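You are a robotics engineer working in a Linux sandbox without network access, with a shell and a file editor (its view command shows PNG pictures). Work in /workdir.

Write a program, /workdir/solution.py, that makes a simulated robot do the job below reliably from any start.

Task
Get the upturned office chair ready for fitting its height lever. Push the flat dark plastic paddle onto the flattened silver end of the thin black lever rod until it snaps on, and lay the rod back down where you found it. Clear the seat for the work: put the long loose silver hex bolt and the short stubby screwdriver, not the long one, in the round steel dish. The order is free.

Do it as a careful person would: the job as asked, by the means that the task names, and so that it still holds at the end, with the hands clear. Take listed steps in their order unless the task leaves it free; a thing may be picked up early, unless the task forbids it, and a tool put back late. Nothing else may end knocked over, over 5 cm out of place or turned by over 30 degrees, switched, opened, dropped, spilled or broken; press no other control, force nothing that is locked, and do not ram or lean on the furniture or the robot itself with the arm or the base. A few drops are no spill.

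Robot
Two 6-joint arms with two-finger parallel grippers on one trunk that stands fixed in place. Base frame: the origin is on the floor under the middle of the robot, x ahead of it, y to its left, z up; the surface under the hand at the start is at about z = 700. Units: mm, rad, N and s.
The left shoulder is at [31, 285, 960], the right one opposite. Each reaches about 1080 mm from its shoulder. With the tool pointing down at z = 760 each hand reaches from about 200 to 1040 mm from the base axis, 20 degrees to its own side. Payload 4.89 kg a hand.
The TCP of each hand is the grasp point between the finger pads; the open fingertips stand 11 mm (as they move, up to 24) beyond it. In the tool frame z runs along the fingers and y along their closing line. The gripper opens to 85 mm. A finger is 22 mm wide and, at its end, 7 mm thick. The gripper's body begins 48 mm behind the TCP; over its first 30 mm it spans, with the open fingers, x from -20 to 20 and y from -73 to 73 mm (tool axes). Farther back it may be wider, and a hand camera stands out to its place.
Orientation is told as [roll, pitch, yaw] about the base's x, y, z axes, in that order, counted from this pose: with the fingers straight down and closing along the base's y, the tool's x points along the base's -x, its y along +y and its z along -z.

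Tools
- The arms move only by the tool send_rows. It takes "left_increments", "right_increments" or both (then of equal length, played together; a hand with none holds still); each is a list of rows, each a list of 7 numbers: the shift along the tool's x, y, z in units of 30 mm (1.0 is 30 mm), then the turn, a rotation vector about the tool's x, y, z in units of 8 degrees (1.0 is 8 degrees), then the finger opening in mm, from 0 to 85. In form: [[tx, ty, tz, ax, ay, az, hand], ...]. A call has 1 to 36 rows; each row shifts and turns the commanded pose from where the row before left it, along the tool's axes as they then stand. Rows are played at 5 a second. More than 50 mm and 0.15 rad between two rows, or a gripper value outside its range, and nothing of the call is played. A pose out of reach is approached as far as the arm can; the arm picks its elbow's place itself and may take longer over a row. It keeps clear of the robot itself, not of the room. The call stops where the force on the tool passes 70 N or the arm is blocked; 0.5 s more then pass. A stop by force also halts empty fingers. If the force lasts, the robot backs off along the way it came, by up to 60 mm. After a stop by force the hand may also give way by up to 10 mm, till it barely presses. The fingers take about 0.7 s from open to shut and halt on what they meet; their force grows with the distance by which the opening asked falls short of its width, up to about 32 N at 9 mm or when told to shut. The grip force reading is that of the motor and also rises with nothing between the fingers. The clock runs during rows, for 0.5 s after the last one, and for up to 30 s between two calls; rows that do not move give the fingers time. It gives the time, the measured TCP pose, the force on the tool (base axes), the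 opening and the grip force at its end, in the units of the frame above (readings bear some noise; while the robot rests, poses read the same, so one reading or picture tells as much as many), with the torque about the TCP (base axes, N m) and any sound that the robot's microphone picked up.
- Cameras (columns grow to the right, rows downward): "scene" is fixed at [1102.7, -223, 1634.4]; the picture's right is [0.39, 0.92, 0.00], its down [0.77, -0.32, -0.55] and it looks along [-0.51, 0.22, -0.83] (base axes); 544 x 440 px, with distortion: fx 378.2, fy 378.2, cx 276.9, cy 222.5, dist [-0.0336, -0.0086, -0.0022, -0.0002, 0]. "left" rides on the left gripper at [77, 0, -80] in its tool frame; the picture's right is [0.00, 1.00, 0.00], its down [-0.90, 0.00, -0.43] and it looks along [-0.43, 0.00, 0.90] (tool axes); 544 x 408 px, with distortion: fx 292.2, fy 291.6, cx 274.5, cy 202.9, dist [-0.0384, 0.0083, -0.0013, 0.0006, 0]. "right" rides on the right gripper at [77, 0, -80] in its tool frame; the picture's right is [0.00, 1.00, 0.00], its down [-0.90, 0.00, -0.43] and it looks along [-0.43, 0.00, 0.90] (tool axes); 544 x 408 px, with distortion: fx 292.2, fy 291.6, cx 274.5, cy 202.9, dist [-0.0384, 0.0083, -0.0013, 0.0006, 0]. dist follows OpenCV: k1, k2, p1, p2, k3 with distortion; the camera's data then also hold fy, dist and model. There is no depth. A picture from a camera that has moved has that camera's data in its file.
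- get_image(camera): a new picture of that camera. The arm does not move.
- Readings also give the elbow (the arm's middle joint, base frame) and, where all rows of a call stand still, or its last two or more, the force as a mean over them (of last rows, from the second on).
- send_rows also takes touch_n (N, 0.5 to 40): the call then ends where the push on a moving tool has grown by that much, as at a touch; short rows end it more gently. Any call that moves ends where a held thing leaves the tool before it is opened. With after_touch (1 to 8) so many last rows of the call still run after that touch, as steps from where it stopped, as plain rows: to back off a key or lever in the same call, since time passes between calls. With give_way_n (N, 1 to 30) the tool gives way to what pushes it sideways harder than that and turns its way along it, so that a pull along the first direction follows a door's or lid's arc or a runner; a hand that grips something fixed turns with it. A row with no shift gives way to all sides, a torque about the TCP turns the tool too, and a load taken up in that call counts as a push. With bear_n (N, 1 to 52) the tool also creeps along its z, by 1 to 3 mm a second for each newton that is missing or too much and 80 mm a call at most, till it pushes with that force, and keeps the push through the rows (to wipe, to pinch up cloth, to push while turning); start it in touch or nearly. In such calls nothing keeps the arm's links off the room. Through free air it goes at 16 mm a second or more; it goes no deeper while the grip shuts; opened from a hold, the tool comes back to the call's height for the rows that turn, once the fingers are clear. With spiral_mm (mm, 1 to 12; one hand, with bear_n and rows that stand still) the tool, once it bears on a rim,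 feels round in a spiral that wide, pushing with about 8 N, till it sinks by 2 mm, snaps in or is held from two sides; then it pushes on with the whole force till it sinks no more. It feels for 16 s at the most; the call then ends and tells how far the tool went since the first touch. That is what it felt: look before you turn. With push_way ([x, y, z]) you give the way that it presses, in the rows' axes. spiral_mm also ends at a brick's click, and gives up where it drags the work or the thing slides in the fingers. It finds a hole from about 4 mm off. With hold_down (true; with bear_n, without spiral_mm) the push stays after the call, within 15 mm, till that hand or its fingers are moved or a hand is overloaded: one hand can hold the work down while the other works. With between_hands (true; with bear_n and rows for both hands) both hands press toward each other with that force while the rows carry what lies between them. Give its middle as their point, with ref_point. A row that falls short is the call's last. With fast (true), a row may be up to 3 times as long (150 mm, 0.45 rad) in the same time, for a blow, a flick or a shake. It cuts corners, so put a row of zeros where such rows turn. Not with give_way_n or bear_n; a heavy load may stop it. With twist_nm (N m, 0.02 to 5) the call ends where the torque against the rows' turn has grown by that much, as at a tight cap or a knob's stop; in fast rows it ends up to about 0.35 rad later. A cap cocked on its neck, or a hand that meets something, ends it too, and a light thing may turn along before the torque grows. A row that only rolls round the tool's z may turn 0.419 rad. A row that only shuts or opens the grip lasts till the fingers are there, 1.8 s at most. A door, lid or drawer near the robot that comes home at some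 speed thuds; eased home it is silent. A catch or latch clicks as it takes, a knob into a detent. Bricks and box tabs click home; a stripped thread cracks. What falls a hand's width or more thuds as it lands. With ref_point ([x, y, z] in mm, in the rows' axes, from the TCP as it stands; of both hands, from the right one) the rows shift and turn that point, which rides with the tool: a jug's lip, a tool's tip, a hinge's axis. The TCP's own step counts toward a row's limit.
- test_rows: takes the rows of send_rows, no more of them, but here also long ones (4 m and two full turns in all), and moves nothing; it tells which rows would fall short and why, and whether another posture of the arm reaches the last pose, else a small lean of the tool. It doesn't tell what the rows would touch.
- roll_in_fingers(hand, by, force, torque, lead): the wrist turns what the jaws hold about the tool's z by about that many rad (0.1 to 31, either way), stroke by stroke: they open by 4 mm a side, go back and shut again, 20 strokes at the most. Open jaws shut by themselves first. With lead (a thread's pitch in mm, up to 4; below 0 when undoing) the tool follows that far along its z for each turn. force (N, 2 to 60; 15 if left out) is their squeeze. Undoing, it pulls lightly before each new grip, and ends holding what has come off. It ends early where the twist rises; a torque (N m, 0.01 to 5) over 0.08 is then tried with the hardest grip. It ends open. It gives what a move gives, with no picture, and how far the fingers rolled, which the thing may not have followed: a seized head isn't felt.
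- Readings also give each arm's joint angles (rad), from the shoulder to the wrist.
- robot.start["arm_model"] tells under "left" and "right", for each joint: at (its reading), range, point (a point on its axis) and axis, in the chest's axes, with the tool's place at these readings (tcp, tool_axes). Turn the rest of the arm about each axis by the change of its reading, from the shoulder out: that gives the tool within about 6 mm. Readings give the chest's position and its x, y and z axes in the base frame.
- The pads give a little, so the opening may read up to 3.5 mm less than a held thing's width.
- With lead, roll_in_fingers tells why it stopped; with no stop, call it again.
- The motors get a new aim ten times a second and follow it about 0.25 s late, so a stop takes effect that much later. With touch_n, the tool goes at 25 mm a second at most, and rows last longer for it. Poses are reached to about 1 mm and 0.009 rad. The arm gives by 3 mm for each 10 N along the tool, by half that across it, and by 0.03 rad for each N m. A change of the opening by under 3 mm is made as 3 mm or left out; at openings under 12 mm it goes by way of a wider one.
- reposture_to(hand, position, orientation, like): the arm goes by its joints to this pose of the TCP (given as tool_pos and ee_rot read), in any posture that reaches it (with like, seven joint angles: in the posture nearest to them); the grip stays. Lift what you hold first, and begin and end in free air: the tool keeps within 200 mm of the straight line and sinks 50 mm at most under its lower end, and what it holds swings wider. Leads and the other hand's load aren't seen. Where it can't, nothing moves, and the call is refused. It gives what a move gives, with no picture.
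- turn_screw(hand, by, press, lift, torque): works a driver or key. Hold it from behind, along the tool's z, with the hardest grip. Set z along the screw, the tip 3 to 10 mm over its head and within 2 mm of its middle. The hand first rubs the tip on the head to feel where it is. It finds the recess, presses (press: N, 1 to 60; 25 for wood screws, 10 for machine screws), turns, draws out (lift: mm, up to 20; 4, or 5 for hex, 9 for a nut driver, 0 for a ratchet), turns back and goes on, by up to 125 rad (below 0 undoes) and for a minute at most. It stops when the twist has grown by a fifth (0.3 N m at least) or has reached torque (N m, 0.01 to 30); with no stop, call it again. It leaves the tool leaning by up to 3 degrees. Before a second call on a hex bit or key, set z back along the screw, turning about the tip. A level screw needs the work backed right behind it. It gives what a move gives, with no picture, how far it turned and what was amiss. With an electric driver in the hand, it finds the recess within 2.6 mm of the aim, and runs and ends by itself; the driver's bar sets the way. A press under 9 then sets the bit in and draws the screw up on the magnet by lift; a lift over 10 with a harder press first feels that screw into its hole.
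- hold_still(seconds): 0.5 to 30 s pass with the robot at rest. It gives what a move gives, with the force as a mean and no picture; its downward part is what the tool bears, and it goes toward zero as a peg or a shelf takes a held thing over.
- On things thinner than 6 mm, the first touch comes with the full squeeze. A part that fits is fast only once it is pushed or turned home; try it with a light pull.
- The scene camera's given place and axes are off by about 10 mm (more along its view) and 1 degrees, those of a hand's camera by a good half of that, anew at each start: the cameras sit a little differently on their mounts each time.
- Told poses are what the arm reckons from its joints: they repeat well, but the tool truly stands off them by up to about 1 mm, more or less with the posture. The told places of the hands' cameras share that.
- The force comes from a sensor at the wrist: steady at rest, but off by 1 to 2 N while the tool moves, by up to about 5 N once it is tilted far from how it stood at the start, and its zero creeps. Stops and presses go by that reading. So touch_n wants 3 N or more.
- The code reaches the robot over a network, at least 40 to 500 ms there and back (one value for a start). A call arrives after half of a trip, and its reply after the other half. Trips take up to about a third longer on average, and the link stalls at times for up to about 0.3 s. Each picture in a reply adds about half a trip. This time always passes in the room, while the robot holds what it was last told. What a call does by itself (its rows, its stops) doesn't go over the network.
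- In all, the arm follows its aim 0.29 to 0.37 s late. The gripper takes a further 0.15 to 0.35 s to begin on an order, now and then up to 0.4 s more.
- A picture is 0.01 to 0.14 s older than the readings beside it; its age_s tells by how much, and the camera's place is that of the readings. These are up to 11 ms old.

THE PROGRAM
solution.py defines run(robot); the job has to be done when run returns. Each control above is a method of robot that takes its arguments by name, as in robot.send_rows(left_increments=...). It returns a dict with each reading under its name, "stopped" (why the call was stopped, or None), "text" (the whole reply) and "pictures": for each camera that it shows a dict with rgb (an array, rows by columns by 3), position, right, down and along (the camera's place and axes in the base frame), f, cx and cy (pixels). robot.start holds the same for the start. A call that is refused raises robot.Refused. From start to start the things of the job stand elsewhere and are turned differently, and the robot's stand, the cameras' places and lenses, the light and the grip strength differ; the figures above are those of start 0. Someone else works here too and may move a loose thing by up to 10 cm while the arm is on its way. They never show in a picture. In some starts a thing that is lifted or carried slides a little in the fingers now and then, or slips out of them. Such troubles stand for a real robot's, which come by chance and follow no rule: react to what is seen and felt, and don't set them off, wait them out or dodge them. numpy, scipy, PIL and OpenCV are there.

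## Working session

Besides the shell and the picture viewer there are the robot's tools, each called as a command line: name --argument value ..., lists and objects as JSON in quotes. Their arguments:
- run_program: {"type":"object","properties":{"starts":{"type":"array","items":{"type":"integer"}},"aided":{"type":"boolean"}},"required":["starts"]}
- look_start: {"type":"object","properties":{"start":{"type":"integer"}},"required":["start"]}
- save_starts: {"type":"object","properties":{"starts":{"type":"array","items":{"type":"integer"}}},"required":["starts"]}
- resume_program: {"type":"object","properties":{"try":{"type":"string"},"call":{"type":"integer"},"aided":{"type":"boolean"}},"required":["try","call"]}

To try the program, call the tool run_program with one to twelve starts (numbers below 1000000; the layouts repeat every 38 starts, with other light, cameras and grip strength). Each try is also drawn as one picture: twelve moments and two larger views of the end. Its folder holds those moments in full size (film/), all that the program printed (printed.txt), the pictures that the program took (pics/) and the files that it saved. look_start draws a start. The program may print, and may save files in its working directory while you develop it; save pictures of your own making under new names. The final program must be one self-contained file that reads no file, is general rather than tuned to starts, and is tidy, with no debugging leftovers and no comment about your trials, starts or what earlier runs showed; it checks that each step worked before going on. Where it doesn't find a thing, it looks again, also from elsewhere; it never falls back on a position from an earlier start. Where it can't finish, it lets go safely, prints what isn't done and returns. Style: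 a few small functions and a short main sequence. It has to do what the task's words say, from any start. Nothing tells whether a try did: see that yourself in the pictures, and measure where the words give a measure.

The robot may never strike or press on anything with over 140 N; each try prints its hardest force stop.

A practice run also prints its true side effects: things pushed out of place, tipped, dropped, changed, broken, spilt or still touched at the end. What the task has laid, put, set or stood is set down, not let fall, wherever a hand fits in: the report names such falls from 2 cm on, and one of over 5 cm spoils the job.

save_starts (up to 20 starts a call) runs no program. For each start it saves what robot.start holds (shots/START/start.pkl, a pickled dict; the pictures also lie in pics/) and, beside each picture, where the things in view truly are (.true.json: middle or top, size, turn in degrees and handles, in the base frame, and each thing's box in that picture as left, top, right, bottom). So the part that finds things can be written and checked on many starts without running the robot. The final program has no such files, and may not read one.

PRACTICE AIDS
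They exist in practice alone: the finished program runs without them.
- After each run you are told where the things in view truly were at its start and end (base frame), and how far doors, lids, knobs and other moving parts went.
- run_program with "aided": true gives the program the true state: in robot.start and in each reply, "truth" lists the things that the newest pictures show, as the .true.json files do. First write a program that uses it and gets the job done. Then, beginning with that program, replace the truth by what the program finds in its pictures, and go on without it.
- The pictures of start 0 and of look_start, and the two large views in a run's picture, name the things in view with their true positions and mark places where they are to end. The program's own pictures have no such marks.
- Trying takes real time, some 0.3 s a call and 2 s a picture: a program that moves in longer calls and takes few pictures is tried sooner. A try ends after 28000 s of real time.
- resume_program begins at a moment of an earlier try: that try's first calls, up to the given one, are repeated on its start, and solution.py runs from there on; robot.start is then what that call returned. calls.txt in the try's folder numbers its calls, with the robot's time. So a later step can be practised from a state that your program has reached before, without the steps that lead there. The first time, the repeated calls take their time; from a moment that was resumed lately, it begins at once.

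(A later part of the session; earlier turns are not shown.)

```bash
cd /workdir && cat src/f_find.py src/g_grasp.py
```

```text
# ---------------------------------------------------------------- finding things

def find_chair(body):
    """Draw both hands back and look ahead for the chair, whose legs reach out over the bench."""
    views = []
    for height, yaw in ((1150, 10), (1250, -10)):
        for hand, arm in body.arms.items():
            body.go(hand, arm.postures([430, -230 * arm.side, height], tool_axes(yaw * arm.side, 35))[0])
        views += [body.look(hand) for hand in HANDS]
        chair = locate(views, 'chair', [1000, 0, SEAT], 500)
        if chair.score > LOOKS['chair'].sure:
            body.room.chair = chair
            return
    raise Trouble('the chair is not to be seen')


def calibrate(body, hand):
    """Learn how a hand's camera sits on its mount, from views of the bench before the chair."""
    chair = body.room.chair
    way = unit((body.arms[hand].base - chair.point) * [1, 1, 0])
    ahead = np.degrees(np.arctan2(-way[1], -way[0]))
    for aside in (0, -160, 160):
        spot = np.r_[chair.point[:2], BENCH] + 500 * way + aside * body.arms[hand].side * np.cross(UP, way)
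        views = [body.look_at(spot, distance, [hand], slant=slant, bearing=ahead + yaw)
                 for distance, slant, yaw in ((420, 10, 0), (260, 20, -60), (260, 20, 60), (230, 40, 0))]
        body.mount[hand], spots = fit_mount([view.picture for view in views if view], spot)
        if spots > 100:
            return
    raise Trouble(f'the {hand} camera shows too little of the bench')


def sight(room, views, name, centre, radius):
    """The likeliest place of a thing within a radius of a spot, on the surface at that spot's height."""
    return locate(views, name, centre, radius, functools.partial(room.may_bear, name))


def note(room, view, name, centre, radius):
    """Note where a wide view seems to show a thing whose place is not known."""
    if name not in room.things and (place := sight(room, [view], name, centre, radius)).score > LOOKS[name].sure:
        room.things[name] = place


def survey(body):
    """Find the chair, set up the cameras and take stock of the seat."""
    find_chair(body)
    for hand in HANDS:
        calibrate(body, hand)
    views = [view for spot in seat_spots(body.room.chair)[:2] if (view := body.look_at(spot, 300))]
    if views:
        body.room.chair = locate(views, 'chair', body.room.chair.point, 40)
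    for view, name in itertools.product(views, FOR_THE_DISH):
        note(body.room, view, name, body.room.chair.world([*SEAT_MIDDLE, 0]), 280)


def seat_spots(chair):
    """The seat's quarters, the nearer ones first."""
    spots = chair.world([(*(SEAT_MIDDLE + (ahead * 80, way * 120)), 0) for ahead in SIDES for way in SIDES])
    return sorted(spots, key=lambda spot: (spot - chair.point) @ unit(chair.point * [1, 1, 0]))


def search_spots(room, name):
    """Where to look for a thing, the likeliest spots first."""
    bench = [np.array([x, y, BENCH]) for x in (550, 750, 380) for y in (-130, 230, -380, 450)]
    spots = [spot for spot in bench if off_seat(room.chair, spot) > 40]
    if name in FOR_THE_DISH:
        spots = seat_spots(room.chair) + spots
    if last := room.things.get(name):
        spots = [np.array([last.x, last.y, level]) for level in {last.z, BENCH} - {DISH_FLOOR}] + spots
    if name in FOR_THE_DISH and 'dish' in room.things:
        spots.append(np.array([*room.things['dish'][:2], DISH_FLOOR]))
    return sorted(spots, key=lambda spot: last.apart(spot) if last else 0)


def look_closely(body, name):
    """Prove a thing's noted place by a close look, following it if it has moved; else forget the place."""
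    looks, guess = LOOKS[name], body.room.things.pop(name)
    for more in (0, 15, 0):
        views = [view for slant in looks.slants
                 if (view := body.look_at(guess.point, looks.distance, slant=slant + more))]
        place = sight(body.room, views, name, guess.point, 130) if views else guess._replace(score=0)
        if place.score > looks.sure and place.apart(guess) < 40:
            body.room.things[name] = place
            return place
        if place.score < 0.8 * looks.sure:
            return None
        guess = place
    return None


def find(body, name):
    """Where a thing lies now. Looks where it was last seen, then everywhere, then again from other angles."""
    spots = search_spots(body.room, name)
    if name in body.room.things and (place := look_closely(body, name)):
        return place
    for slant, spot in itertools.product((15, 35), spots):
        if view := body.look_at(spot, {BENCH: 400, SEAT: 300, DISH_FLOOR: 220}[spot[2]], slant=slant):
            for wanted in dict.fromkeys(['dish', name] if spot[2] == BENCH else [name]):
                note(body.room, view, wanted, spot, 260)
        if name in body.room.things and (place := look_closely(body, name)):
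            return place
    raise Missing(f'the {name} is not to be seen')


# ---------------------------------------------------------------- picking up and setting down

Hold = namedtuple('Hold', 'along up width opening heading cost')
Hold.__doc__ = """Where on a thing the pads close, its width there, the opening that clears it, and the way across."""
HOLDS = {'bolt': [Hold(1, 6.7, 10, 28, 0, 0), Hold(-8, 7.3, 10, 28, 0, 8), Hold(11, 6, 10, 28, 0, 8),
                  Hold(1, 6.7, 10, 20, 0, 12), Hold(0, 6, 58, 76, 90, 30), Hold(0, 6, 58, 70, 90, 40)],
         'stubby': [Hold(-20, 15, 32, 52, 0, 0), Hold(-14, 15, 32, 43, 0, 12), Hold(27, 13, 5, 21, 0, 25)],
         'rod': [Hold(-20, 7.2, 8, 30, 0, 0)],
         'paddle': [Hold(-12, 7, 46, 66, 0, 0)]}
HOLDS['lever'] = HOLDS['rod']
TIP_GAP = 1.5       # between the fingertips and the surface under them
EMPTY = 1.5         # fingers closer than this hold nothing
TOUCH = 6.          # the push that counts as a touch
GIVE = 30.          # leaves the surface under the fingers out of their clearance


class Grasp(namedtuple('Grasp', 'name hand hold tcp axes skew hover cost')):
    """The tool's pose in a thing's own frame. The closing fingers turn the thing by skew."""

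    def tool(self, place):
        """The tool's pose on the thing as it lies at a place."""
        pivot = np.array([self.hold.along, 0, 0])
        spin = turn('z', place.yaw + self.skew)
        return place.world(pivot) + (self.tcp - pivot) @ spin.T, spin @ self.axes

    @property
    def load(self):
        """The thing's balls in the tool frame."""
        balls = SHAPES[self.name]
        return np.c_[(balls[:, :3] - self.tcp) @ self.axes, balls[:, 3]]


def pad_poses(hold, flips, leans, rolls):
    """Tool poses in a thing's frame that set the pads as low as they can go, and how far they then reach past it."""
    axes = turn('z', hold.heading + flips) @ turn('x', rolls) @ tool_axes(0, leans)
    slope = np.abs(axes[:, 2])
    aside = 7 * np.minimum(slope[:, 0] / 0.5, 1)
    contact = np.max([finger_reach(gap) - (hold.up - TIP_GAP - (11 - aside) * slope[:, 0] - (gap / 2 + 7) * slope[:, 1])
                      / slope[:, 2] for gap in (hold.width, hold.opening)], 0)
    pad = np.stack([-np.sign(axes[:, 2, 0]) * aside, 0 * aside, contact], -1)
    return [hold.along, 0, hold.up] - np.einsum('nij,nj->ni', axes, pad), axes, finger_reach(hold.width) - contact


def tightness(clearance):
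    """The cost of having only this much room."""
    return np.where(clearance > 0, 4 * np.maximum(14 - clearance, 0), np.inf)


def grasps(body, name, place, leans=range(-60, 61, 10), rolls=range(-40, 41, 10), skews=range(-36, 37, 12)):
    """The ways to take a thing that lies at a place, best first."""
    found = []
    for hand, hold, skew in itertools.product(HANDS, HOLDS[name], skews):
        if hold.heading and skew:
            continue
        hold = hold._replace(opening=hold.opening + 0.3 * abs(skew),
                             cost=hold.cost + body.random.uniform(0, 12 * body.misses[name]))
        flips, lean, roll = grid((0, 180), leans, rolls)
        tcps, axes, depth = pad_poses(hold, flips, lean, roll)
        points, frames = Grasp(name, hand, hold, tcps, axes, skew, 0, 0).tool(place)
        postures = body.arms[hand].postures(points, frames)
        usable = np.flatnonzero((depth > 2) & (body.arms[hand].unfold(postures)[2] > STRETCHED))

        def room(back, up=0):
            moved = body.arms[hand].postures((points - back * frames[:, :, 2] + up * UP)[usable], frames[usable])
            return body.clearance(hand, moved, hold.opening, NO_LOAD, alone=True, give=GIVE, ignore=name)

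        if len(usable):
            near = np.minimum.reduce([room(0), room(0, 25), room(20), room(45)])
            hovers = np.where(np.minimum(room(70), room(90)) > 10, 90, 45)
            costs = (0.4 * np.abs(lean) + np.abs(roll) + 6 * np.maximum(5 - depth, 0)
                     + 0.15 * effort(body.posture(hand), postures))[usable]
            costs += hold.cost + abs(skew) + tightness(near) + 0.1 * (90 - hovers)
            found += [Grasp(name, hand, hold, tcps[i], axes[i], skew, hover, cost)
                      for i, hover, cost in zip(usable, hovers, costs) if np.isfinite(cost)]
    return sorted(found, key=lambda grasp: grasp.cost)


def grips(body, grasp):
    """Whether the fingers stand as far apart as the thing, held as meant, keeps them."""
    return -3.5 < body.gap(grasp.hand) - grasp.hold.width < 2.5


def check_hold(body, grasp):
    if not grips(body, grasp):
        body.misses[grasp.name] += 1
        raise Trouble(f'the {grasp.name} does not sit between the fingers')


def still_lies(body, hand, name, place):
    """False if the hovering hand's camera has a good view of a thing's place and does not see it there."""
    view = body.look(hand)
    if unit(view.eye - place.point)[2] < 0.7:
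        return True
    seen = sight(body.room, [view], name, place.point, 30)
    return seen.score > 0.7 * LOOKS[name].sure and seen.apart(place) < 12 and abs(wrap(2 * (seen.yaw - place.yaw))) < 24


def pick_up(body, grasp):
    """Hover over a thing, see that it still lies there, grip it and lift it."""
    name, hand, place = grasp.name, grasp.hand, body.room.things[grasp.name]
    tcp, axes = grasp.tool(place)
    arrived = body.reach(hand, body.arms[hand].postures(tcp - grasp.hover * axes[:, 2], axes)[0])
    if not (arrived and (body.misses[name] > 1 or still_lies(body, hand, name, place))):
        body.misses[name] += 1
        raise Trouble(f'the {name} has moved' if arrived else f'no clear way to the {name}')
    body.set_fingers(hand, grasp.hold.opening)
    if body.slide(hand, tcp - 20 * axes[:, 2], axes, touch_n=TOUCH) or body.slide(hand, tcp, step=2.5, touch_n=TOUCH):
        if np.linalg.norm(body.pose(hand)[0] - tcp) > 4:
            body.misses[name] += 1
            raise Trouble(f'something is in the way of the fingers at the {name}')
        body.slide(hand, body.pose(hand)[0] + TIP_GAP * UP)
    body.set_fingers(hand, 0)
    check_hold(body, grasp)
    body.held[hand], body.source[hand] = grasp, body.room.things.pop(name)
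    body.found.setdefault(name, place)
    body.slide(hand, body.aim[hand][0] + 20 * UP, step=6.)
    check_hold(body, grasp)


def under_load(body, hand):
    """The place that lies under what a hand holds."""
    grasp, (tcp, axes) = body.held[hand], body.pose(hand)
    heading = axes @ grasp.axes.T
    middle, yaw = tcp - heading @ grasp.tcp, np.degrees(np.arctan2(heading[1, 0], heading[0, 0]))
    return Place(*middle[:2], float(body.room.levels(middle)), yaw)


def let_go(body, hand):
    """Open the fingers a little, draw them back the way they point, and open them wide."""
    grasp, (tcp, axes) = body.held[hand], body.pose(hand)
    if grasp:
        body.room.things[grasp.name], body.held[hand] = under_load(body, hand), None
    body.set_fingers(hand, min(max(body.gap(hand) + 14, body.opening[hand]), 85))
    ways = np.array([-70 * axes[:, 2], 70 * UP, -45 * axes[:, 2], 45 * UP, 25 * UP])
    steps = (tcp + np.multiply.outer(ways, [0.3, 0.6, 1]).swapaxes(1, 2)).reshape(-1, 3)
    postures = body.arms[hand].postures(steps, np.tile(axes, (len(steps), 1, 1)))
    room = body.clearance(hand, postures, give=GIVE, ignore=grasp and grasp.name).reshape(-1, 3).min(1)
    body.slide(hand, tcp + ways[np.argmax(np.minimum(room, 6))], step=8.)
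    if body.clearance(hand, body.posture(hand)[None], 85.)[0] > 3:
        body.set_fingers(hand, 85)


def set_down(body, hand, tcp):
    """Lower what the hand holds and let go where it touches; if that is not at about this pose, lift it again."""
    start = body.aim[hand][0]
    touched = (body.slide(hand, tcp + 14 * UP, step=5., touch_n=TOUCH)
               or body.slide(hand, tcp - 8 * UP, step=1.5, touch_n=TOUCH / 1.5))
    if body.gap(hand) < EMPTY:
        raise Trouble(f'the {body.held[hand].name} has slipped out of the fingers')
    if not touched or body.pose(hand)[0][2] > tcp[2] + 20:
        body.slide(hand, start, step=8.)
        return False
    body.slide(hand, body.pose(hand)[0] + 0.8 * UP)
    let_go(body, hand)
    return True


def lay(body, hand, place):
    """Lay what the hand holds at a place."""
    tcp, axes = body.held[hand].tool(place)
    if not (body.reach(hand, body.arms[hand].postures(tcp + 22 * UP, axes)[0]) and set_down(body, hand, tcp)):
        raise Trouble(f'the {body.held[hand].name} cannot be laid down there')
```

```bash
cd /workdir && cat src/h_task.py; cat dev/build.sh dev/debug.py dev/lg.sh dev/vw.py
```

```text
# ---------------------------------------------------------------- clearing the seat

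OVER_DISH = 42.     # how far above the dish's floor a thing clears the rim


def berth(body, grasp):
    """The best tool pose for setting a gripped thing down in the dish, or None."""
    dish, arm = body.room.things['dish'], body.arms[grasp.hand]
    yaws, easing, along, across = grid(range(-180, 180, 15), (0, .3, .6, 1), (-10, 0, 10), (0, -16, 16, -32, 32))
    slope = np.cross(grasp.axes[:, 2], -UP)
    frames = turn('z', yaws) @ Rotation.from_rotvec(np.outer(easing, slope)).as_matrix() @ grasp.axes
    balls = carried(np.r_[grasp.load, finger_balls(grasp.hold.width)], np.zeros((len(yaws), 3)), frames)
    middle = frames @ (([0, 0, grasp.hold.up] - grasp.tcp) @ grasp.axes)
    tcps = dish.point + np.einsum('nij,nj->ni', turn('z', yaws), np.c_[along, across, 0 * yaws]) - middle
    tcps[:, 2] = DISH_FLOOR - (balls[..., 2] - balls[..., 3]).min(1)
    drop = tcps[:, 2] + middle[:, 2] - DISH_FLOOR - grasp.hold.up
    room = np.minimum.reduce([body.clearance(grasp.hand, arm.postures(tcps + up * UP, frames), grasp.hold.width + 14,
                                             grasp.load, alone=True, give=GIVE, ignore=grasp.name)
                              for up in (0, 25, OVER_DISH)])
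    empty = all(dish.apart(body.room.things.get(name, (0, 0))) > 70 for name in FOR_THE_DISH)
    costs = (tightness(room) + np.where(drop < 13, 3 * np.maximum(drop, 0), np.inf) + empty * 0.8 * (32 - np.abs(across))
             + 0.3 * effort(body.posture(grasp.hand), arm.postures(tcps, frames)))
    best = np.argmin(costs)
    return (tcps[best], frames[best]) if np.isfinite(costs[best]) else None


def find_dish(body):
    """Where the dish stands now. What lies in it moves with it."""
    things = body.room.things
    before, dish = things.get('dish'), find(body, 'dish')
    for name, place in things.items():
        if before and place.z == DISH_FLOOR:
            things[name] = place._replace(x=place.x + dish.x - before.x, y=place.y + dish.y - before.y)
    return dish


def carry_to_dish(body, name, place):
    """Take a thing to the dish and set it down there."""
    grasp = next((grasp for grasp in grasps(body, name, place)[:60] if berth(body, grasp)), None)
    if grasp is None:
        raise Trouble(f'no hand can take the {name} to the dish')
    hand, confirmed = grasp.hand, False
    pick_up(body, grasp)
    for _ in range(4):
        dish, pose = body.room.things['dish'], berth(body, grasp)
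        if pose is None or not body.reach(hand, body.arms[hand].postures(pose[0] + OVER_DISH * UP, pose[1])[0]):
            raise Trouble(f'no clear way to the dish with the {name}')
        seen = sight(body.room, [body.look(hand)], 'dish', dish.point, 120)
        in_place = confirmed or (seen.score > 0.4 * LOOKS['dish'].sure and seen.apart(dish) < 10)
        if in_place and set_down(body, hand, pose[0]):
            return
        confirmed = find_dish(body).apart(dish) < 8
    raise Trouble(f'the {name} does not come to rest in the dish')


def into_dish(body, name):
    """See to it that a loose thing lies in the dish."""
    find_dish(body)
    if (place := find(body, name)).z != DISH_FLOOR:
        carry_to_dish(body, name, place)
        if find(body, name).z != DISH_FLOOR:
            raise Trouble(f'the {name} is not in the dish')


# ---------------------------------------------------------------- fitting the paddle

ROD_TIP = np.array([-136., 0., 2.6])        # on the rod as it lies, sloping down to its blade
ROD_SLOPE = 2.3
MOUTH = np.array([38.5, 0., 7.])            # of the paddle's socket
SOCKET = 41.                                # how deep the blade goes in
PUSH = 22.


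def fitting_pose(grasp, site, depth=0.):
    """A hand's pose with the rod level and its tip at the site, or with the paddle pushed so deep onto it."""
    if grasp.name == 'rod':
        level = turn('y', ROD_SLOPE)
        tcp, axes = level @ (grasp.tcp - ROD_TIP), level @ grasp.axes
    else:
        tcp, axes = grasp.tcp - MOUTH + [depth, 0, 0], grasp.axes
    return site.world(tcp), turn('z', site.yaw) @ axes


def plan_fitting(body, rod, paddle):
    """A grasp for the rod, one for the paddle, and a site over the bench at which both arms have room."""
    along, across, up, swing = grid((30, 70), (0, -60, 60), (30, 60), (0, -20, 20, -45, 45, -70, 70))
    sites = [Place(*point, rod.yaw + yaw) for point, yaw in zip(rod.world(np.c_[along, across, up]), swing)]
    effort_of_site = 0.05 * (along + np.abs(across)) + 0.3 * (up + np.abs(swing))

    def stances(grasp, poses):
        postures = body.arms[grasp.hand].postures(*map(np.array, zip(*poses)))
        links, own, _ = body.balls(grasp.hand, postures, grasp.hold.opening, NO_LOAD)
        room = body.clearance(grasp.hand, postures, grasp.hold.opening, grasp.load, alone=True)
        return np.concatenate([links, own], 1), room

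    rod_grasps = grasps(body, 'rod', rod, (-30, -15, 0, 15, 30), [0], [0])
    paddle_grasps = grasps(body, 'paddle', paddle, (-35, -20, 0, 20, 35), [0], [0])
    known, body.room.things = body.room.things, {'dish': body.room.things['dish']} if 'dish' in body.room.things else {}
    rods = [(grasp, *stances(grasp, [fitting_pose(grasp, site) for site in sites])) for grasp in rod_grasps]
    paddles = [(grasp, *stances(grasp, [fitting_pose(grasp, site, SOCKET) for site in sites]),
                stances(grasp, [fitting_pose(grasp, site, -25) for site in sites])[1]) for grasp in paddle_grasps]
    body.room.things = known
    plans = []
    for (first, balls, room), (second, other_balls, room_in, room_out) in itertools.product(rods, paddles):
        if first.hand != second.hand:
            tcp, axes = second.tool(paddle)
            picking = stances(second, [(tcp - back * axes[:, 2], axes) for back in (0, second.hover)])[0]
            apart = np.minimum(between(balls, other_balls), between(balls, np.concatenate(picking))) - 15
            costs = (first.cost + second.cost + effort_of_site + tightness(apart)
                     + tightness(np.minimum.reduce([room, room_in, room_out])))
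            plans.append((costs.min(), first, second, sites[costs.argmin()]))
    plans = [plan for plan in plans if np.isfinite(plan[0])]
    if not plans:
        raise Trouble('there is no room to fit the paddle')
    return min(plans, key=lambda plan: plan[0])[1:]


def push_home(body, grasp, site):
    """Feel the paddle onto the blade and push until it snaps on."""
    hand, way = grasp.hand, turn('z', site.yaw)[:, 0]
    tcp, axes = fitting_pose(grasp, site, -8)
    body.slide(hand, tcp, axes, step=6., touch_n=TOUCH)
    body.slide(hand, tcp + (SOCKET + 18) * way, step=1.8, touch_n=TOUCH / 1.5)
    for pushes in range(3):
        depth = (body.pose(hand)[0] - tcp) @ way - 8
        if 'snap' in body.now['text'] or depth > SOCKET + 8 or (pushes and depth < 15):
            break
        body.slide(hand, body.pose(hand)[0] - 2 * way)
        body.play(hand, *([part] * 10 for part in body.aim[hand]),
                  bear_n=PUSH, spiral_mm=4, push_way=(way @ body.aim[hand][1]).tolist())
        body.aim = {hand: body.pose(hand) for hand in HANDS}
    return 'snap' in body.now['text']


def holds_fast(body, hand, way):
    """Ease off the push, then try the joint with a light pull."""
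    for _ in range(24):
        body.slide(hand, body.aim[hand][0] - 1.2 * way)
        pull = (np.array(body.now[hand + '_force']) - body.now[other(hand) + '_force']) @ way / 2
        if 'pop' in body.now['text']:
            return False
        if pull > 4:
            body.slide(hand, body.aim[hand][0] + 2.4 * way)
            return True
    return False


def fit_paddle(body):
    """Hold the rod in one hand and push the paddle onto it with the other; tell which hand keeps the lever."""
    paddle, rod = find(body, 'paddle'), find(body, 'rod')
    first, second, site = plan_fitting(body, rod, paddle)
    way = turn('z', site.yaw)[:, 0]
    for grasp in (first, second):
        pick_up(body, grasp)
        if not body.reach(grasp.hand, body.arms[grasp.hand].postures(*fitting_pose(grasp, site, -25))[0]):
            raise Trouble(f'no clear way for the {grasp.name}')
    check_hold(body, first)
    if not (push_home(body, second, site) and holds_fast(body, second.hand, way)):
        body.slide(second.hand, body.pose(second.hand)[0] + way * dot(
            fitting_pose(second, site, -25)[0] - body.pose(second.hand)[0], way), step=3.)
        raise Trouble('the paddle did not snap on')
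    body.held[first.hand] = first._replace(name='lever')
    let_go(body, second.hand)
    del body.room.things['paddle']
    body.park(second.hand)
    return first.hand


def make_lever(body):
    """See to it that the paddle is on the rod, and that the rod lies where it was found."""
    if 'lever' not in body.room.things:
        lay(body, fit_paddle(body), body.found['rod'])
    lever, home = find(body, 'lever'), body.found['rod']
    if lever.apart(home) > 15 or abs(wrap(lever.yaw - home.yaw)) > 8:
        grasp = next((grasp for grasp in grasps(body, 'lever', lever, rolls=[0], skews=[0]) if body.clearance(
            grasp.hand, body.arms[grasp.hand].postures(*grasp.tool(home)), 25, alone=True, give=GIVE, ignore='lever') > 0), None)
        if grasp:
            pick_up(body, grasp)
            lay(body, grasp.hand, home)
        raise Trouble('the lever did not lie where the rod was found')


# ---------------------------------------------------------------- the job

TRIES = 10


def empty_hand(body, hand):
    """Lay a hand's load back where it was taken, or else straight down, and open the fingers."""
    for spot in (lambda: body.source[hand], lambda: under_load(body, hand)):
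        if body.held[hand] and body.gap(hand) > EMPTY:
            with contextlib.suppress(Trouble):
                lay(body, hand, spot())
    if body.opening[hand] < 85:
        let_go(body, hand)


def recover(body):
    """After a mishap: let things come to rest, and empty the hands, the paddle's first."""
    body.call('hold_still', seconds=1.)
    for hand in sorted(HANDS, key=lambda hand: bool(body.held[hand]) and body.held[hand].name != 'paddle'):
        empty_hand(body, hand)


def attempt(body, step, *arguments):
    """Try a step once; tell what went wrong, if anything."""
    try:
        step(body, *arguments)
    except Trouble as trouble:
        print(f'Trouble: {trouble}.')
        with contextlib.suppress(Trouble):
            recover(body)
        return trouble
    return None


def persist(body, step, *arguments):
    """Try a step until it works; tell whether it did."""
    searches = 0
    for _ in range(TRIES):
        trouble = attempt(body, step, *arguments)
        searches += isinstance(trouble, Missing)
        if trouble is None or searches > 1:
            break
    return trouble is None


def run(robot):
    body = Body(robot)
    jobs = {'the bolt in the dish': (into_dish, 'bolt'), 'the stubby screwdriver in the dish': (into_dish, 'stubby'),
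            'the paddle on the rod, and the rod in its place': (make_lever,)}
    undone = list(jobs)
    if persist(body, survey):
        for _ in range(2):
            undone = [job for job in jobs if not persist(body, *jobs[job])]
    for hand in HANDS:
        attempt(body, Body.park, hand)
    print('Not done: ' + '; '.join(undone) if undone else 'Done.')
#!/bin/bash
cd /workdir; if [ "$1" = dbg ]; then cat src/*.py $2 dev/debug.py > solution.py; else cat src/*.py > solution.py; fi; python3 -m py_compile solution.py; rm -rf __pycache__; wc -l solution.py


import time as _time, pickle as _pickle, traceback as _tb
_run = run
_NAMES = {'bolt': 'hex bolt', 'stubby': 'stubby screwdriver', 'dish': 'steel parts dish', 'rod': 'height lever rod', 'paddle': 'lever paddle', 'lever': 'height lever rod'}
def run(robot):
    np.set_printoptions(precision=1, suppress=True, linewidth=200)
    out = open('log.txt', 'w'); G = globals(); S = {'truth': {}, 'n': 0, 'body': None}; views = []
    def log(*a): out.write(' '.join(map(str, a)) + '\n'); out.flush()
    def P(p): return 'None' if p is None else f'({p.x:.1f},{p.y:.1f},{p.z:.0f} y{p.yaw:.1f} s{p.score:.2f})'
    def T(n):
        t = S['truth'].get(_NAMES.get(n)); return '' if t is None else f"true {t['centre']} y{t.get('yaw')} tilt{t.get('tilt')}"
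    class Spy:
        start = robot.start; Refused = robot.Refused
        def __getattr__(s, k):
            def f(**kw):
                r = getattr(robot, k)(**kw); S['n'] += 1
                if 'truth' in r and k == 'get_image': S['truth'] = {t['name']: t for t in r['truth']}
                if k == 'send_rows':
                    h = 'left' if 'left_increments' in kw else 'right'
                    extra = [l for l in r['text'].split('\n') if l and not l.startswith(('left', 'right', 'chest', 'time', 'truth'))]
                    opts = {a: b for a, b in kw.items() if 'incr' not in a and a != 'push_way'}
                    if extra or r['stopped'] or 'bear_n' in opts or kw[h + '_increments'][-1][6] == 0:
                        log(f"   #{S['n']} t{r['time']:.0f} {h} {len(kw[h + '_increments'])}r", opts or '', np.array(r[h + '_tool_pos']), 'F', np.array(r[h + '_force']), 'gap', r[h + '_finger_gap'], r[h + '_grip_force'], ' '.join(extra)[:260])
                return r
            return f
    def wrapf(name, before=None, after=None):
        f = G[name]
        def g(*a, **k):
            if before: before(*a, **k)
            r = f(*a, **k)
            if after: after(r, *a, **k)
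            return r
        G[name] = g
    def keep(r, room, vs, name, centre, radius):
        log(f"  #{S['n']} sight {name} r{radius}", P(r), T(name))
        for i, view in enumerate(vs[::-1]): views.append((S['n'] - i, name, view.picture, view.eye, view.axes, view.blockers, tuple(r), S['truth'].get(_NAMES[name])))
    def init(body, *a): S['body'] = body
    def inhand(body, *a):
        if 'truth' not in robot.start: return
        for h in HANDS:
            g = body.held[h]
            if g:
                for cam in (h, 'scene'):
                    body.robot.get_image(camera=cam); t = S['truth'].get(_NAMES[g.name])
                    if t:
                        tcp, ax = body.pose(h); R = ax @ g.axes.T
                        mid = {'bolt': 8.5, 'stubby': 16, 'rod': 8, 'lever': 8, 'paddle': 7}[g.name]
                        log('   inhand', g.name, (np.array(t['centre']) - tcp) @ R + g.tcp - [0, 0, mid], 'dyaw', round(wrap(t['yaw'] + 90 * (g.name in ('rod', 'lever', 'paddle')) - np.degrees(np.arctan2(R[1, 0], R[0, 0]))), 1), 'tilt', t.get('tilt')); break
    wrapf('sight', after=keep)
    wrapf('survey', init, lambda r, body: log('chair', P(body.room.chair), 'mounts', body.mount['left'][:3], body.mount['right'][:3]))
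    wrapf('pick_up', lambda body, g: log(f"#{S['n']} PICK {g.name} {g.hand} tilt{np.degrees(np.arccos(-g.axes[2,2])):.0f} roll{np.degrees(np.arcsin(g.axes[2,1])):.0f} sk{g.skew} {tuple(g.hold)} hv{g.hover} c{g.cost:.0f}"))
    wrapf('set_down', lambda body, hand, tcp: (log(f"#{S['n']} SET", tcp), inhand(body)))
    wrapf('push_home', lambda body, g, site: (log(f"#{S['n']} PUSH", P(site)), inhand(body)), lambda r, *a: log('pushed', r))
    wrapf('holds_fast', after=lambda r, *a: log('fast', r))
    wrapf('recover', lambda body: log(f"#{S['n']} RECOVER"))
    G['print'] = lambda *a: log('PRINT', *a)
    try: _run(Spy())
    except Exception: log(_tb.format_exc()); raise
    finally:
        log('cpu', round(_time.process_time())); _pickle.dump(views, open('views.pkl', 'wb'))
#!/bin/bash
# lg.sh run [grep pattern]: compact log
sed -e 's/the force on the tool changed by as much as was asked.*/TOUCH/' -e 's/stopped in row/@row/' -e "s/{'touch_n': \([0-9.]*\)}/T\1/" -e 's/  */ /g' -e 's/\.0\([],]\)/\1/g' /workdir/runs/$1/log.txt | grep -E "${2:-.}" | cut -c1-${3:-230}
"""vw.py run cols scale lognumbers... -> v/m.png with the found place marked"""
exec(open('/workdir/dev/data.py').read())
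def load_views(d): return pickle.load(open(f'/workdir/runs/{d}/views.pkl','rb'))
def as_view(rec):
    n,name,pic,eye,axes,bl,res,tr=rec
    v=View(pic,np.zeros(6),bl); v.eye,v.axes=eye,axes; return v
if __name__=='__main__':
    V=load_views(sys.argv[1]); ims=[];labs=[]; seen=set()
    for rec in V:
        if str(rec[0]) in sys.argv[4:] and rec[0] not in seen:
            seen.add(rec[0])
            v=as_view(rec); im=C.gam(v.picture['rgb'],0.75)[...,::-1].copy()
            cs,_=cv2.findContours((v.clear<0.5).astype(np.uint8),cv2.RETR_LIST,cv2.CHAIN_APPROX_SIMPLE); cv2.drawContours(im,cs,-1,(255,0,255),1)
            p=Place(*rec[6]); a,b=v.project(p.world([[0,0,8],[25,0,8]])).astype(int); cv2.circle(im,tuple(a),3,(0,0,255),1); cv2.line(im,tuple(a),tuple(b),(0,0,255),1)
            ims.append(im); labs.append(f'#{rec[0]} {rec[1]} {p.score:.2f}')
    mont(ims,'/workdir/v/m.png',int(sys.argv[2]),float(sys.argv[3]),labs)
```

run_program --starts '[43,47,56,67,53,54]' --aided true

```text
start 43: the program ran to its end; ended at 472 s after 198 calls; force stops 0; side effects: none; picture: runs/017_start43/film.png
truly, at the start (base frame, mm): height lever rod middle [486.0, -24.0, 708.0], turned -90.0 degrees; hex bolt middle [937.0, 251.0, 779.0], turned -28.0 degrees; steel parts dish middle [547.0, 376.0, 721.0], turned -56.0 degrees; stubby screwdriver middle [1046.0, 31.0, 786.0], turned -102.0 degrees; castor middle [793.0, 290.0, 1229.0], turned -90.0 degrees; third castor wheel middle [793.0, 287.0, 1245.0], turned to -0.0 degrees (shut 0.0, open 360.0); lever paddle middle [541.0, -200.0, 707.0], turned -90.0 degrees; sponge middle [695.0, -310.0, 716.0]
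truly, at the end (base frame, mm): height lever rod middle [486.0, -23.0, 708.0], turned -90.0 degrees; hex bolt middle [562.0, 366.0, 723.0], turned 14.0 degrees; steel parts dish middle [547.0, 376.0, 721.0], turned -56.0 degrees; stubby screwdriver middle [545.0, 392.0, 730.0], turned -160.0 degrees
truly, parts that move: third castor wheel turns from 0 (shut) to 360 (open) degrees: -0 at the start, -0 to -0 on the way, -0 at the end; tool drawer slides from 0 (shut) to 330 (open) mm: 0 at the start, 0 to 0 on the way, 0 at the end; worn castor wheel turns from 0 (shut) to 360 (open) degrees: -0 at the start, -0 to -0 on the way, -0 at the end; parts drawer slides from 0 (shut) to 330 (open) mm: 0 at the start, 0 to 0 on the way, 0 at the end; tilt tension knob turns from 0 (shut) to 2160 (open) degrees: 720 at the start, 720 to 720 on the way, 720 at the end; gas lift socket turns from 0 (shut) to 12 (open) degrees: -0 at the start, -0 to -0 on the way, -0 at the end; gas lift column slides from 0 (shut) to 100 (open) mm: 69.2 at the start, 69.2 to 69.4 on the way, 69.4 at the end; keeper tab washer turns from 0 (shut) to 180 (open) degrees: -0 at the start, -0 to -0 on the way, -0 at the end

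start 47: the program ran to its end; ended at 516 s after 209 calls; force stops 0; side effects: none; picture: runs/017_start47/film.png
truly, at the start (base frame, mm): height lever rod middle [397.0, -7.0, 708.0], turned -135.0 degrees; hex bolt middle [868.0, -54.0, 779.0], turned -148.0 degrees; steel parts dish middle [792.0, 215.0, 721.0], turned -153.0 degrees; stubby screwdriver middle [968.0, -424.0, 786.0], turned -23.0 degrees; worn castor middle [684.0, -293.0, 1229.0], turned -135.0 degrees; worn castor wheel middle [682.0, -296.0, 1245.0], turned to -0.0 degrees (shut 0.0, open 360.0); castor middle [836.0, -1.0, 1229.0], turned -135.0 degrees; cross-head screwdriver middle [608.0, -457.0, 711.0], turned -67.0 degrees; third castor wheel middle [834.0, -4.0, 1245.0], turned to -0.0 degrees (shut 0.0, open 360.0); castor middle [915.0, -528.0, 1229.0], turned -135.0 degrees; first castor wheel middle [913.0, -531.0, 1245.0], turned to -0.0 degrees (shut 0.0, open 360.0); sponge middle [343.0, -357.0, 716.0]; near right plate screw middle [858.0, -288.0, 767.0], turned -119.0 degrees; gas lift column middle [971.0, -242.0, 1090.0], slid to 69.2 (shut 0.0, open 100.0); five-star base middle [971.0, -242.0, 1168.0], turned to -0.0 degrees (shut 0.0, open 360.0)
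truly, at the end (base frame, mm): height lever rod middle [397.0, -7.0, 708.0], turned -135.0 degrees; hex bolt middle [797.0, 231.0, 723.0], turned -167.0 degrees; steel parts dish middle [792.0, 215.0, 721.0], turned -153.0 degrees; stubby screwdriver middle [791.0, 195.0, 730.0], turned 30.0 degrees; worn castor wheel middle [682.0, -296.0, 1245.0], turned to -0.0 degrees (shut 0.0, open 360.0); worn castor middle [684.0, -293.0, 1229.0], turned -135.0 degrees; spray bottle trigger middle [90.0, -608.0, 925.0], turned to -0.0 degrees (shut 0.0, open 20.0)
truly, parts that move: worn castor wheel turns from 0 (shut) to 360 (open) degrees: -0 at the start, -0 to -0 on the way, -0 at the end; third castor wheel turns from 0 (shut) to 360 (open) degrees: -0 at the start, -0 to -0 on the way, -0 at the end; first castor wheel turns from 0 (shut) to 360 (open) degrees: -0 at the start, -0 to -0 on the way, -0 at the end; gas lift column slides from 0 (shut) to 100 (open) mm: 69.2 at the start, 69.2 to 69.4 on the way, 69.4 at the end; five-star base turns from 0 (shut) to 360 (open) degrees: -0 at the start, -0 to -0 on the way, -0 at the end; spray bottle trigger turns from 0 (shut) to 20 (open) degrees: -0 at the start, -0 to -0 on the way, -0 at the end; tool drawer slides from 0 (shut) to 330 (open) mm: 0 at the start, 0 to 0 on the way, 0 at the end; spare castor wheel turns from 0 (shut) to 360 (open) degrees: -0 at the start, -0 to -0 on the way, -0 at the end

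start 56: the program ran to its end; ended at 351 s after 171 calls; force stops 0; side effects: none; picture: runs/017_start56/film.png
truly, at the start (base frame, mm): height lever rod middle [586.0, -74.0, 708.0], turned -90.0 degrees; hex bolt middle [1028.0, 145.0, 779.0], turned 70.0 degrees; steel parts dish middle [573.0, 289.0, 721.0], turned 93.0 degrees; stubby screwdriver middle [1034.0, -3.0, 786.0], turned -77.0 degrees; lever paddle middle [641.0, -250.0, 707.0], turned -90.0 degrees; sponge middle [795.0, -360.0, 716.0]; castor middle [893.0, 240.0, 1229.0], turned -90.0 degrees; parts drawer middle [667.0, -420.0, 591.0], slid to 0.0 (shut 0.0, open 330.0); third castor wheel middle [893.0, 237.0, 1245.0], turned to -0.0 degrees (shut 0.0, open 360.0)
truly, at the end (base frame, mm): height lever rod middle [587.0, -74.0, 708.0], turned -90.0 degrees; hex bolt middle [581.0, 287.0, 723.0], turned 73.0 degrees; steel parts dish middle [573.0, 289.0, 721.0], turned 93.0 degrees; stubby screwdriver middle [586.0, 276.0, 735.0], turned 172.0 degrees
truly, parts that move: parts drawer slides from 0 (shut) to 330 (open) mm: 0 at the start, 0 to 0 on the way, 0 at the end; third castor wheel turns from 0 (shut) to 360 (open) degrees: -0 at the start, -0 to -0 on the way, -0 at the end; tool drawer slides from 0 (shut) to 330 (open) mm: 0 at the start, 0 to 0 on the way, 0 at the end; worn castor wheel turns from 0 (shut) to 360 (open) degrees: 0 at the start, 0 to 0 on the way, 0 at the end; tilt tension knob turns from 0 (shut) to 2160 (open) degrees: 720 at the start, 720 to 720 on the way, 720 at the end; gas lift socket turns from 0 (shut) to 12 (open) degrees: -0 at the start, -0 to -0 on the way, -0 at the end; lever keeper screw turns from 0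 (shut) to 1080 (open) degrees: 0 at the start, 0 to 0 on the way, 0 at the end; keeper tab washer turns from 0 (shut) to 180 (open) degrees: -0 at the start, -0 to -0 on the way, -0 at the end

start 67: the program ran to its end; ended at 386 s after 194 calls; force stops 0; side effects: none; picture: runs/017_start67/film.png
truly, at the start (base frame, mm): height lever rod middle [586.0, -24.0, 708.0], turned -90.0 degrees; hex bolt middle [1000.0, 296.0, 779.0], turned 42.0 degrees; steel parts dish middle [685.0, 371.0, 721.0], turned -35.0 degrees; stubby screwdriver middle [1080.0, 155.0, 786.0], turned 5.0 degrees; castor middle [893.0, 290.0, 1229.0], turned -90.0 degrees; third castor wheel middle [893.0, 287.0, 1245.0], turned to -0.0 degrees (shut 0.0, open 360.0); lever paddle middle [641.0, -200.0, 707.0], turned -90.0 degrees
truly, at the end (base frame, mm): height lever rod middle [586.0, -23.0, 708.0], turned -90.0 degrees; hex bolt middle [704.0, 367.0, 723.0], turned 44.0 degrees; steel parts dish middle [685.0, 371.0, 721.0], turned -35.0 degrees; stubby screwdriver middle [678.0, 387.0, 730.0], turned -122.0 degrees
truly, parts that move: third castor wheel turns from 0 (shut) to 360 (open) degrees: -0 at the start, -0 to -0 on the way, -0 at the end; tool drawer slides from 0 (shut) to 330 (open) mm: 0 at the start, 0 to 0 on the way, 0 at the end; worn castor wheel turns from 0 (shut) to 360 (open) degrees: 0 at the start, 0 to 0 on the way, -0 at the end; tilt tension knob turns from 0 (shut) to 2160 (open) degrees: 720 at the start, 720 to 720 on the way, 720 at the end; gas lift socket turns from 0 (shut) to 12 (open) degrees: -0 at the start, -0 to -0 on the way, -0 at the end; lever keeper screw turns from 0 (shut) to 1080 (open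) degrees: 0 at the start, 0 to 0 on the way, 0 at the end; keeper tab washer turns from 0 (shut) to 180 (open) degrees: -0 at the start, -0 to -0 on the way, -0 at the end; gas lift column slides from 0 (shut) to 100 (open) mm: 69.2 at the start, 69.2 to 69.4 on the way, 69.4 at the end

start 53: the program ran to its end; ended at 1886 s after 825 calls; force stops 0; side effects: height lever was pushed out of place; picture: runs/017_start53/film.png
truly, at the start (base frame, mm): height lever rod middle [536.0, -124.0, 708.0], turned -90.0 degrees; hex bolt middle [1021.0, 113.0, 779.0], turned -112.0 degrees; steel parts dish middle [643.0, 246.0, 721.0], turned -97.0 degrees; stubby screwdriver middle [993.0, 0.0, 786.0], turned -110.0 degrees; castor middle [842.0, 190.0, 1229.0], turned -90.0 degrees; third castor wheel middle [842.0, 187.0, 1245.0], turned to -0.0 degrees (shut 0.0, open 360.0); lever paddle middle [591.0, -300.0, 707.0], turned -90.0 degrees; sponge middle [745.0, -410.0, 716.0]; near left plate screw middle [1007.0, 196.0, 767.0], turned -75.0 degrees
truly, at the end (base frame, mm): height lever rod middle [726.0, -312.0, 709.0], turned -90.0 degrees; hex bolt middle [1021.0, 113.0, 779.0], turned -112.0 degrees; steel parts dish middle [643.0, 246.0, 721.0], turned -97.0 degrees; stubby screwdriver middle [657.0, 234.0, 730.0], turned -134.0 degrees
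truly, parts that move: third castor wheel turns from 0 (shut) to 360 (open) degrees: -0 at the start, -0 to -0 on the way, 0 at the end; tool drawer slides from 0 (shut) to 330 (open) mm: 0 at the start, 0 to 0 on the way, 0 at the end; worn castor wheel turns from 0 (shut) to 360 (open) degrees: -0 at the start, -0 to -0 on the way, 0 at the end; tilt tension knob turns from 0 (shut) to 2160 (open) degrees: 720 at the start, 720 to 720 on the way, 720 at the end; gas lift socket turns from 0 (shut) to 12 (open) degrees: -0 at the start, -0 to -0 on the way, -0 at the end; gas lift column slides from 0 (shut) to 100 (open) mm: 69.2 at the start, 69.2 to 69.4 on the way, 69.4 at the end; lever keeper screw turns from 0 (shut) to 1080 (open) degrees: 0 at the start, 0 to 0 on the way, 0 at the end; keeper tab washer turns from 0 (shut) to 180 (open) degrees: -0 at the start, -0 to -0 on the way, -0 at the end

start 54: the program ran to its end; ended at 300 s after 142 calls; force stops 0; side effects: none; picture: runs/017_start54/film.png
truly, at the start (base frame, mm): height lever rod middle [536.0, -24.0, 708.0], turned -90.0 degrees; hex bolt middle [883.0, 354.0, 779.0], turned -173.0 degrees; steel parts dish middle [542.0, 93.0, 721.0], turned 101.0 degrees; stubby screwdriver middle [954.0, 154.0, 786.0], turned -164.0 degrees; sponge middle [745.0, -310.0, 716.0]; lever paddle middle [591.0, -200.0, 707.0], turned -90.0 degrees; castor middle [843.0, 290.0, 1229.0], turned -90.0 degrees; third castor wheel middle [843.0, 287.0, 1245.0], turned to -0.0 degrees (shut 0.0, open 360.0); cross-head screwdriver middle [1003.0, -194.0, 711.0], turned -22.0 degrees; spray bottle middle [780.0, -660.0, 835.0], turned 10.0 degrees; spare castor middle [874.0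, -584.0, 724.0], turned -60.0 degrees; spare castor wheel middle [862.0, -595.0, 724.0], turned to -0.0 degrees (shut 0.0, open 360.0); worn castor middle [941.0, -24.0, 1229.0], turned -90.0 degrees; worn castor wheel middle [941.0, -27.0, 1245.0], turned to -0.0 degrees (shut 0.0, open 360.0); tool drawer middle [617.0, 164.0, 591.0], slid to 0.0 (shut 0.0, open 330.0)
truly, at the end (base frame, mm): height lever rod middle [537.0, -25.0, 708.0], turned -90.0 degrees; hex bolt middle [561.0, 105.0, 723.0], turned 90.0 degrees; steel parts dish middle [542.0, 93.0, 721.0], turned 101.0 degrees; stubby screwdriver middle [528.0, 87.0, 730.0], turned -60.0 degrees
truly, parts that move: third castor wheel turns from 0 (shut) to 360 (open) degrees: -0 at the start, -0 to -0 on the way, -0 at the end; spare castor wheel turns from 0 (shut) to 360 (open) degrees: -0 at the start, -0 to -0 on the way, -0 at the end; worn castor wheel turns from 0 (shut) to 360 (open) degrees: -0 at the start, -0 to -0 on the way, -0 at the end; tool drawer slides from 0 (shut) to 330 (open) mm: 0 at the start, 0 to 0 on the way, 0 at the end; tilt tension knob turns from 0 (shut) to 2160 (open) degrees: 720 at the start, 720 to 720 on the way, 720 at the end; gas lift socket turns from 0 (shut) to 12 (open) degrees: -0 at the start, -0 to -0 on the way, -0 at the end; lever keeper screw turns from 0 (shut) to 1080 (open) degrees: 0 at the start, 0 to 0 on the way, 0 at the end; keeper tab washer turns from 0 (shut) to 180 (open) degrees: -0 at the start, -0 to -0 on the way, -0 at the end
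```

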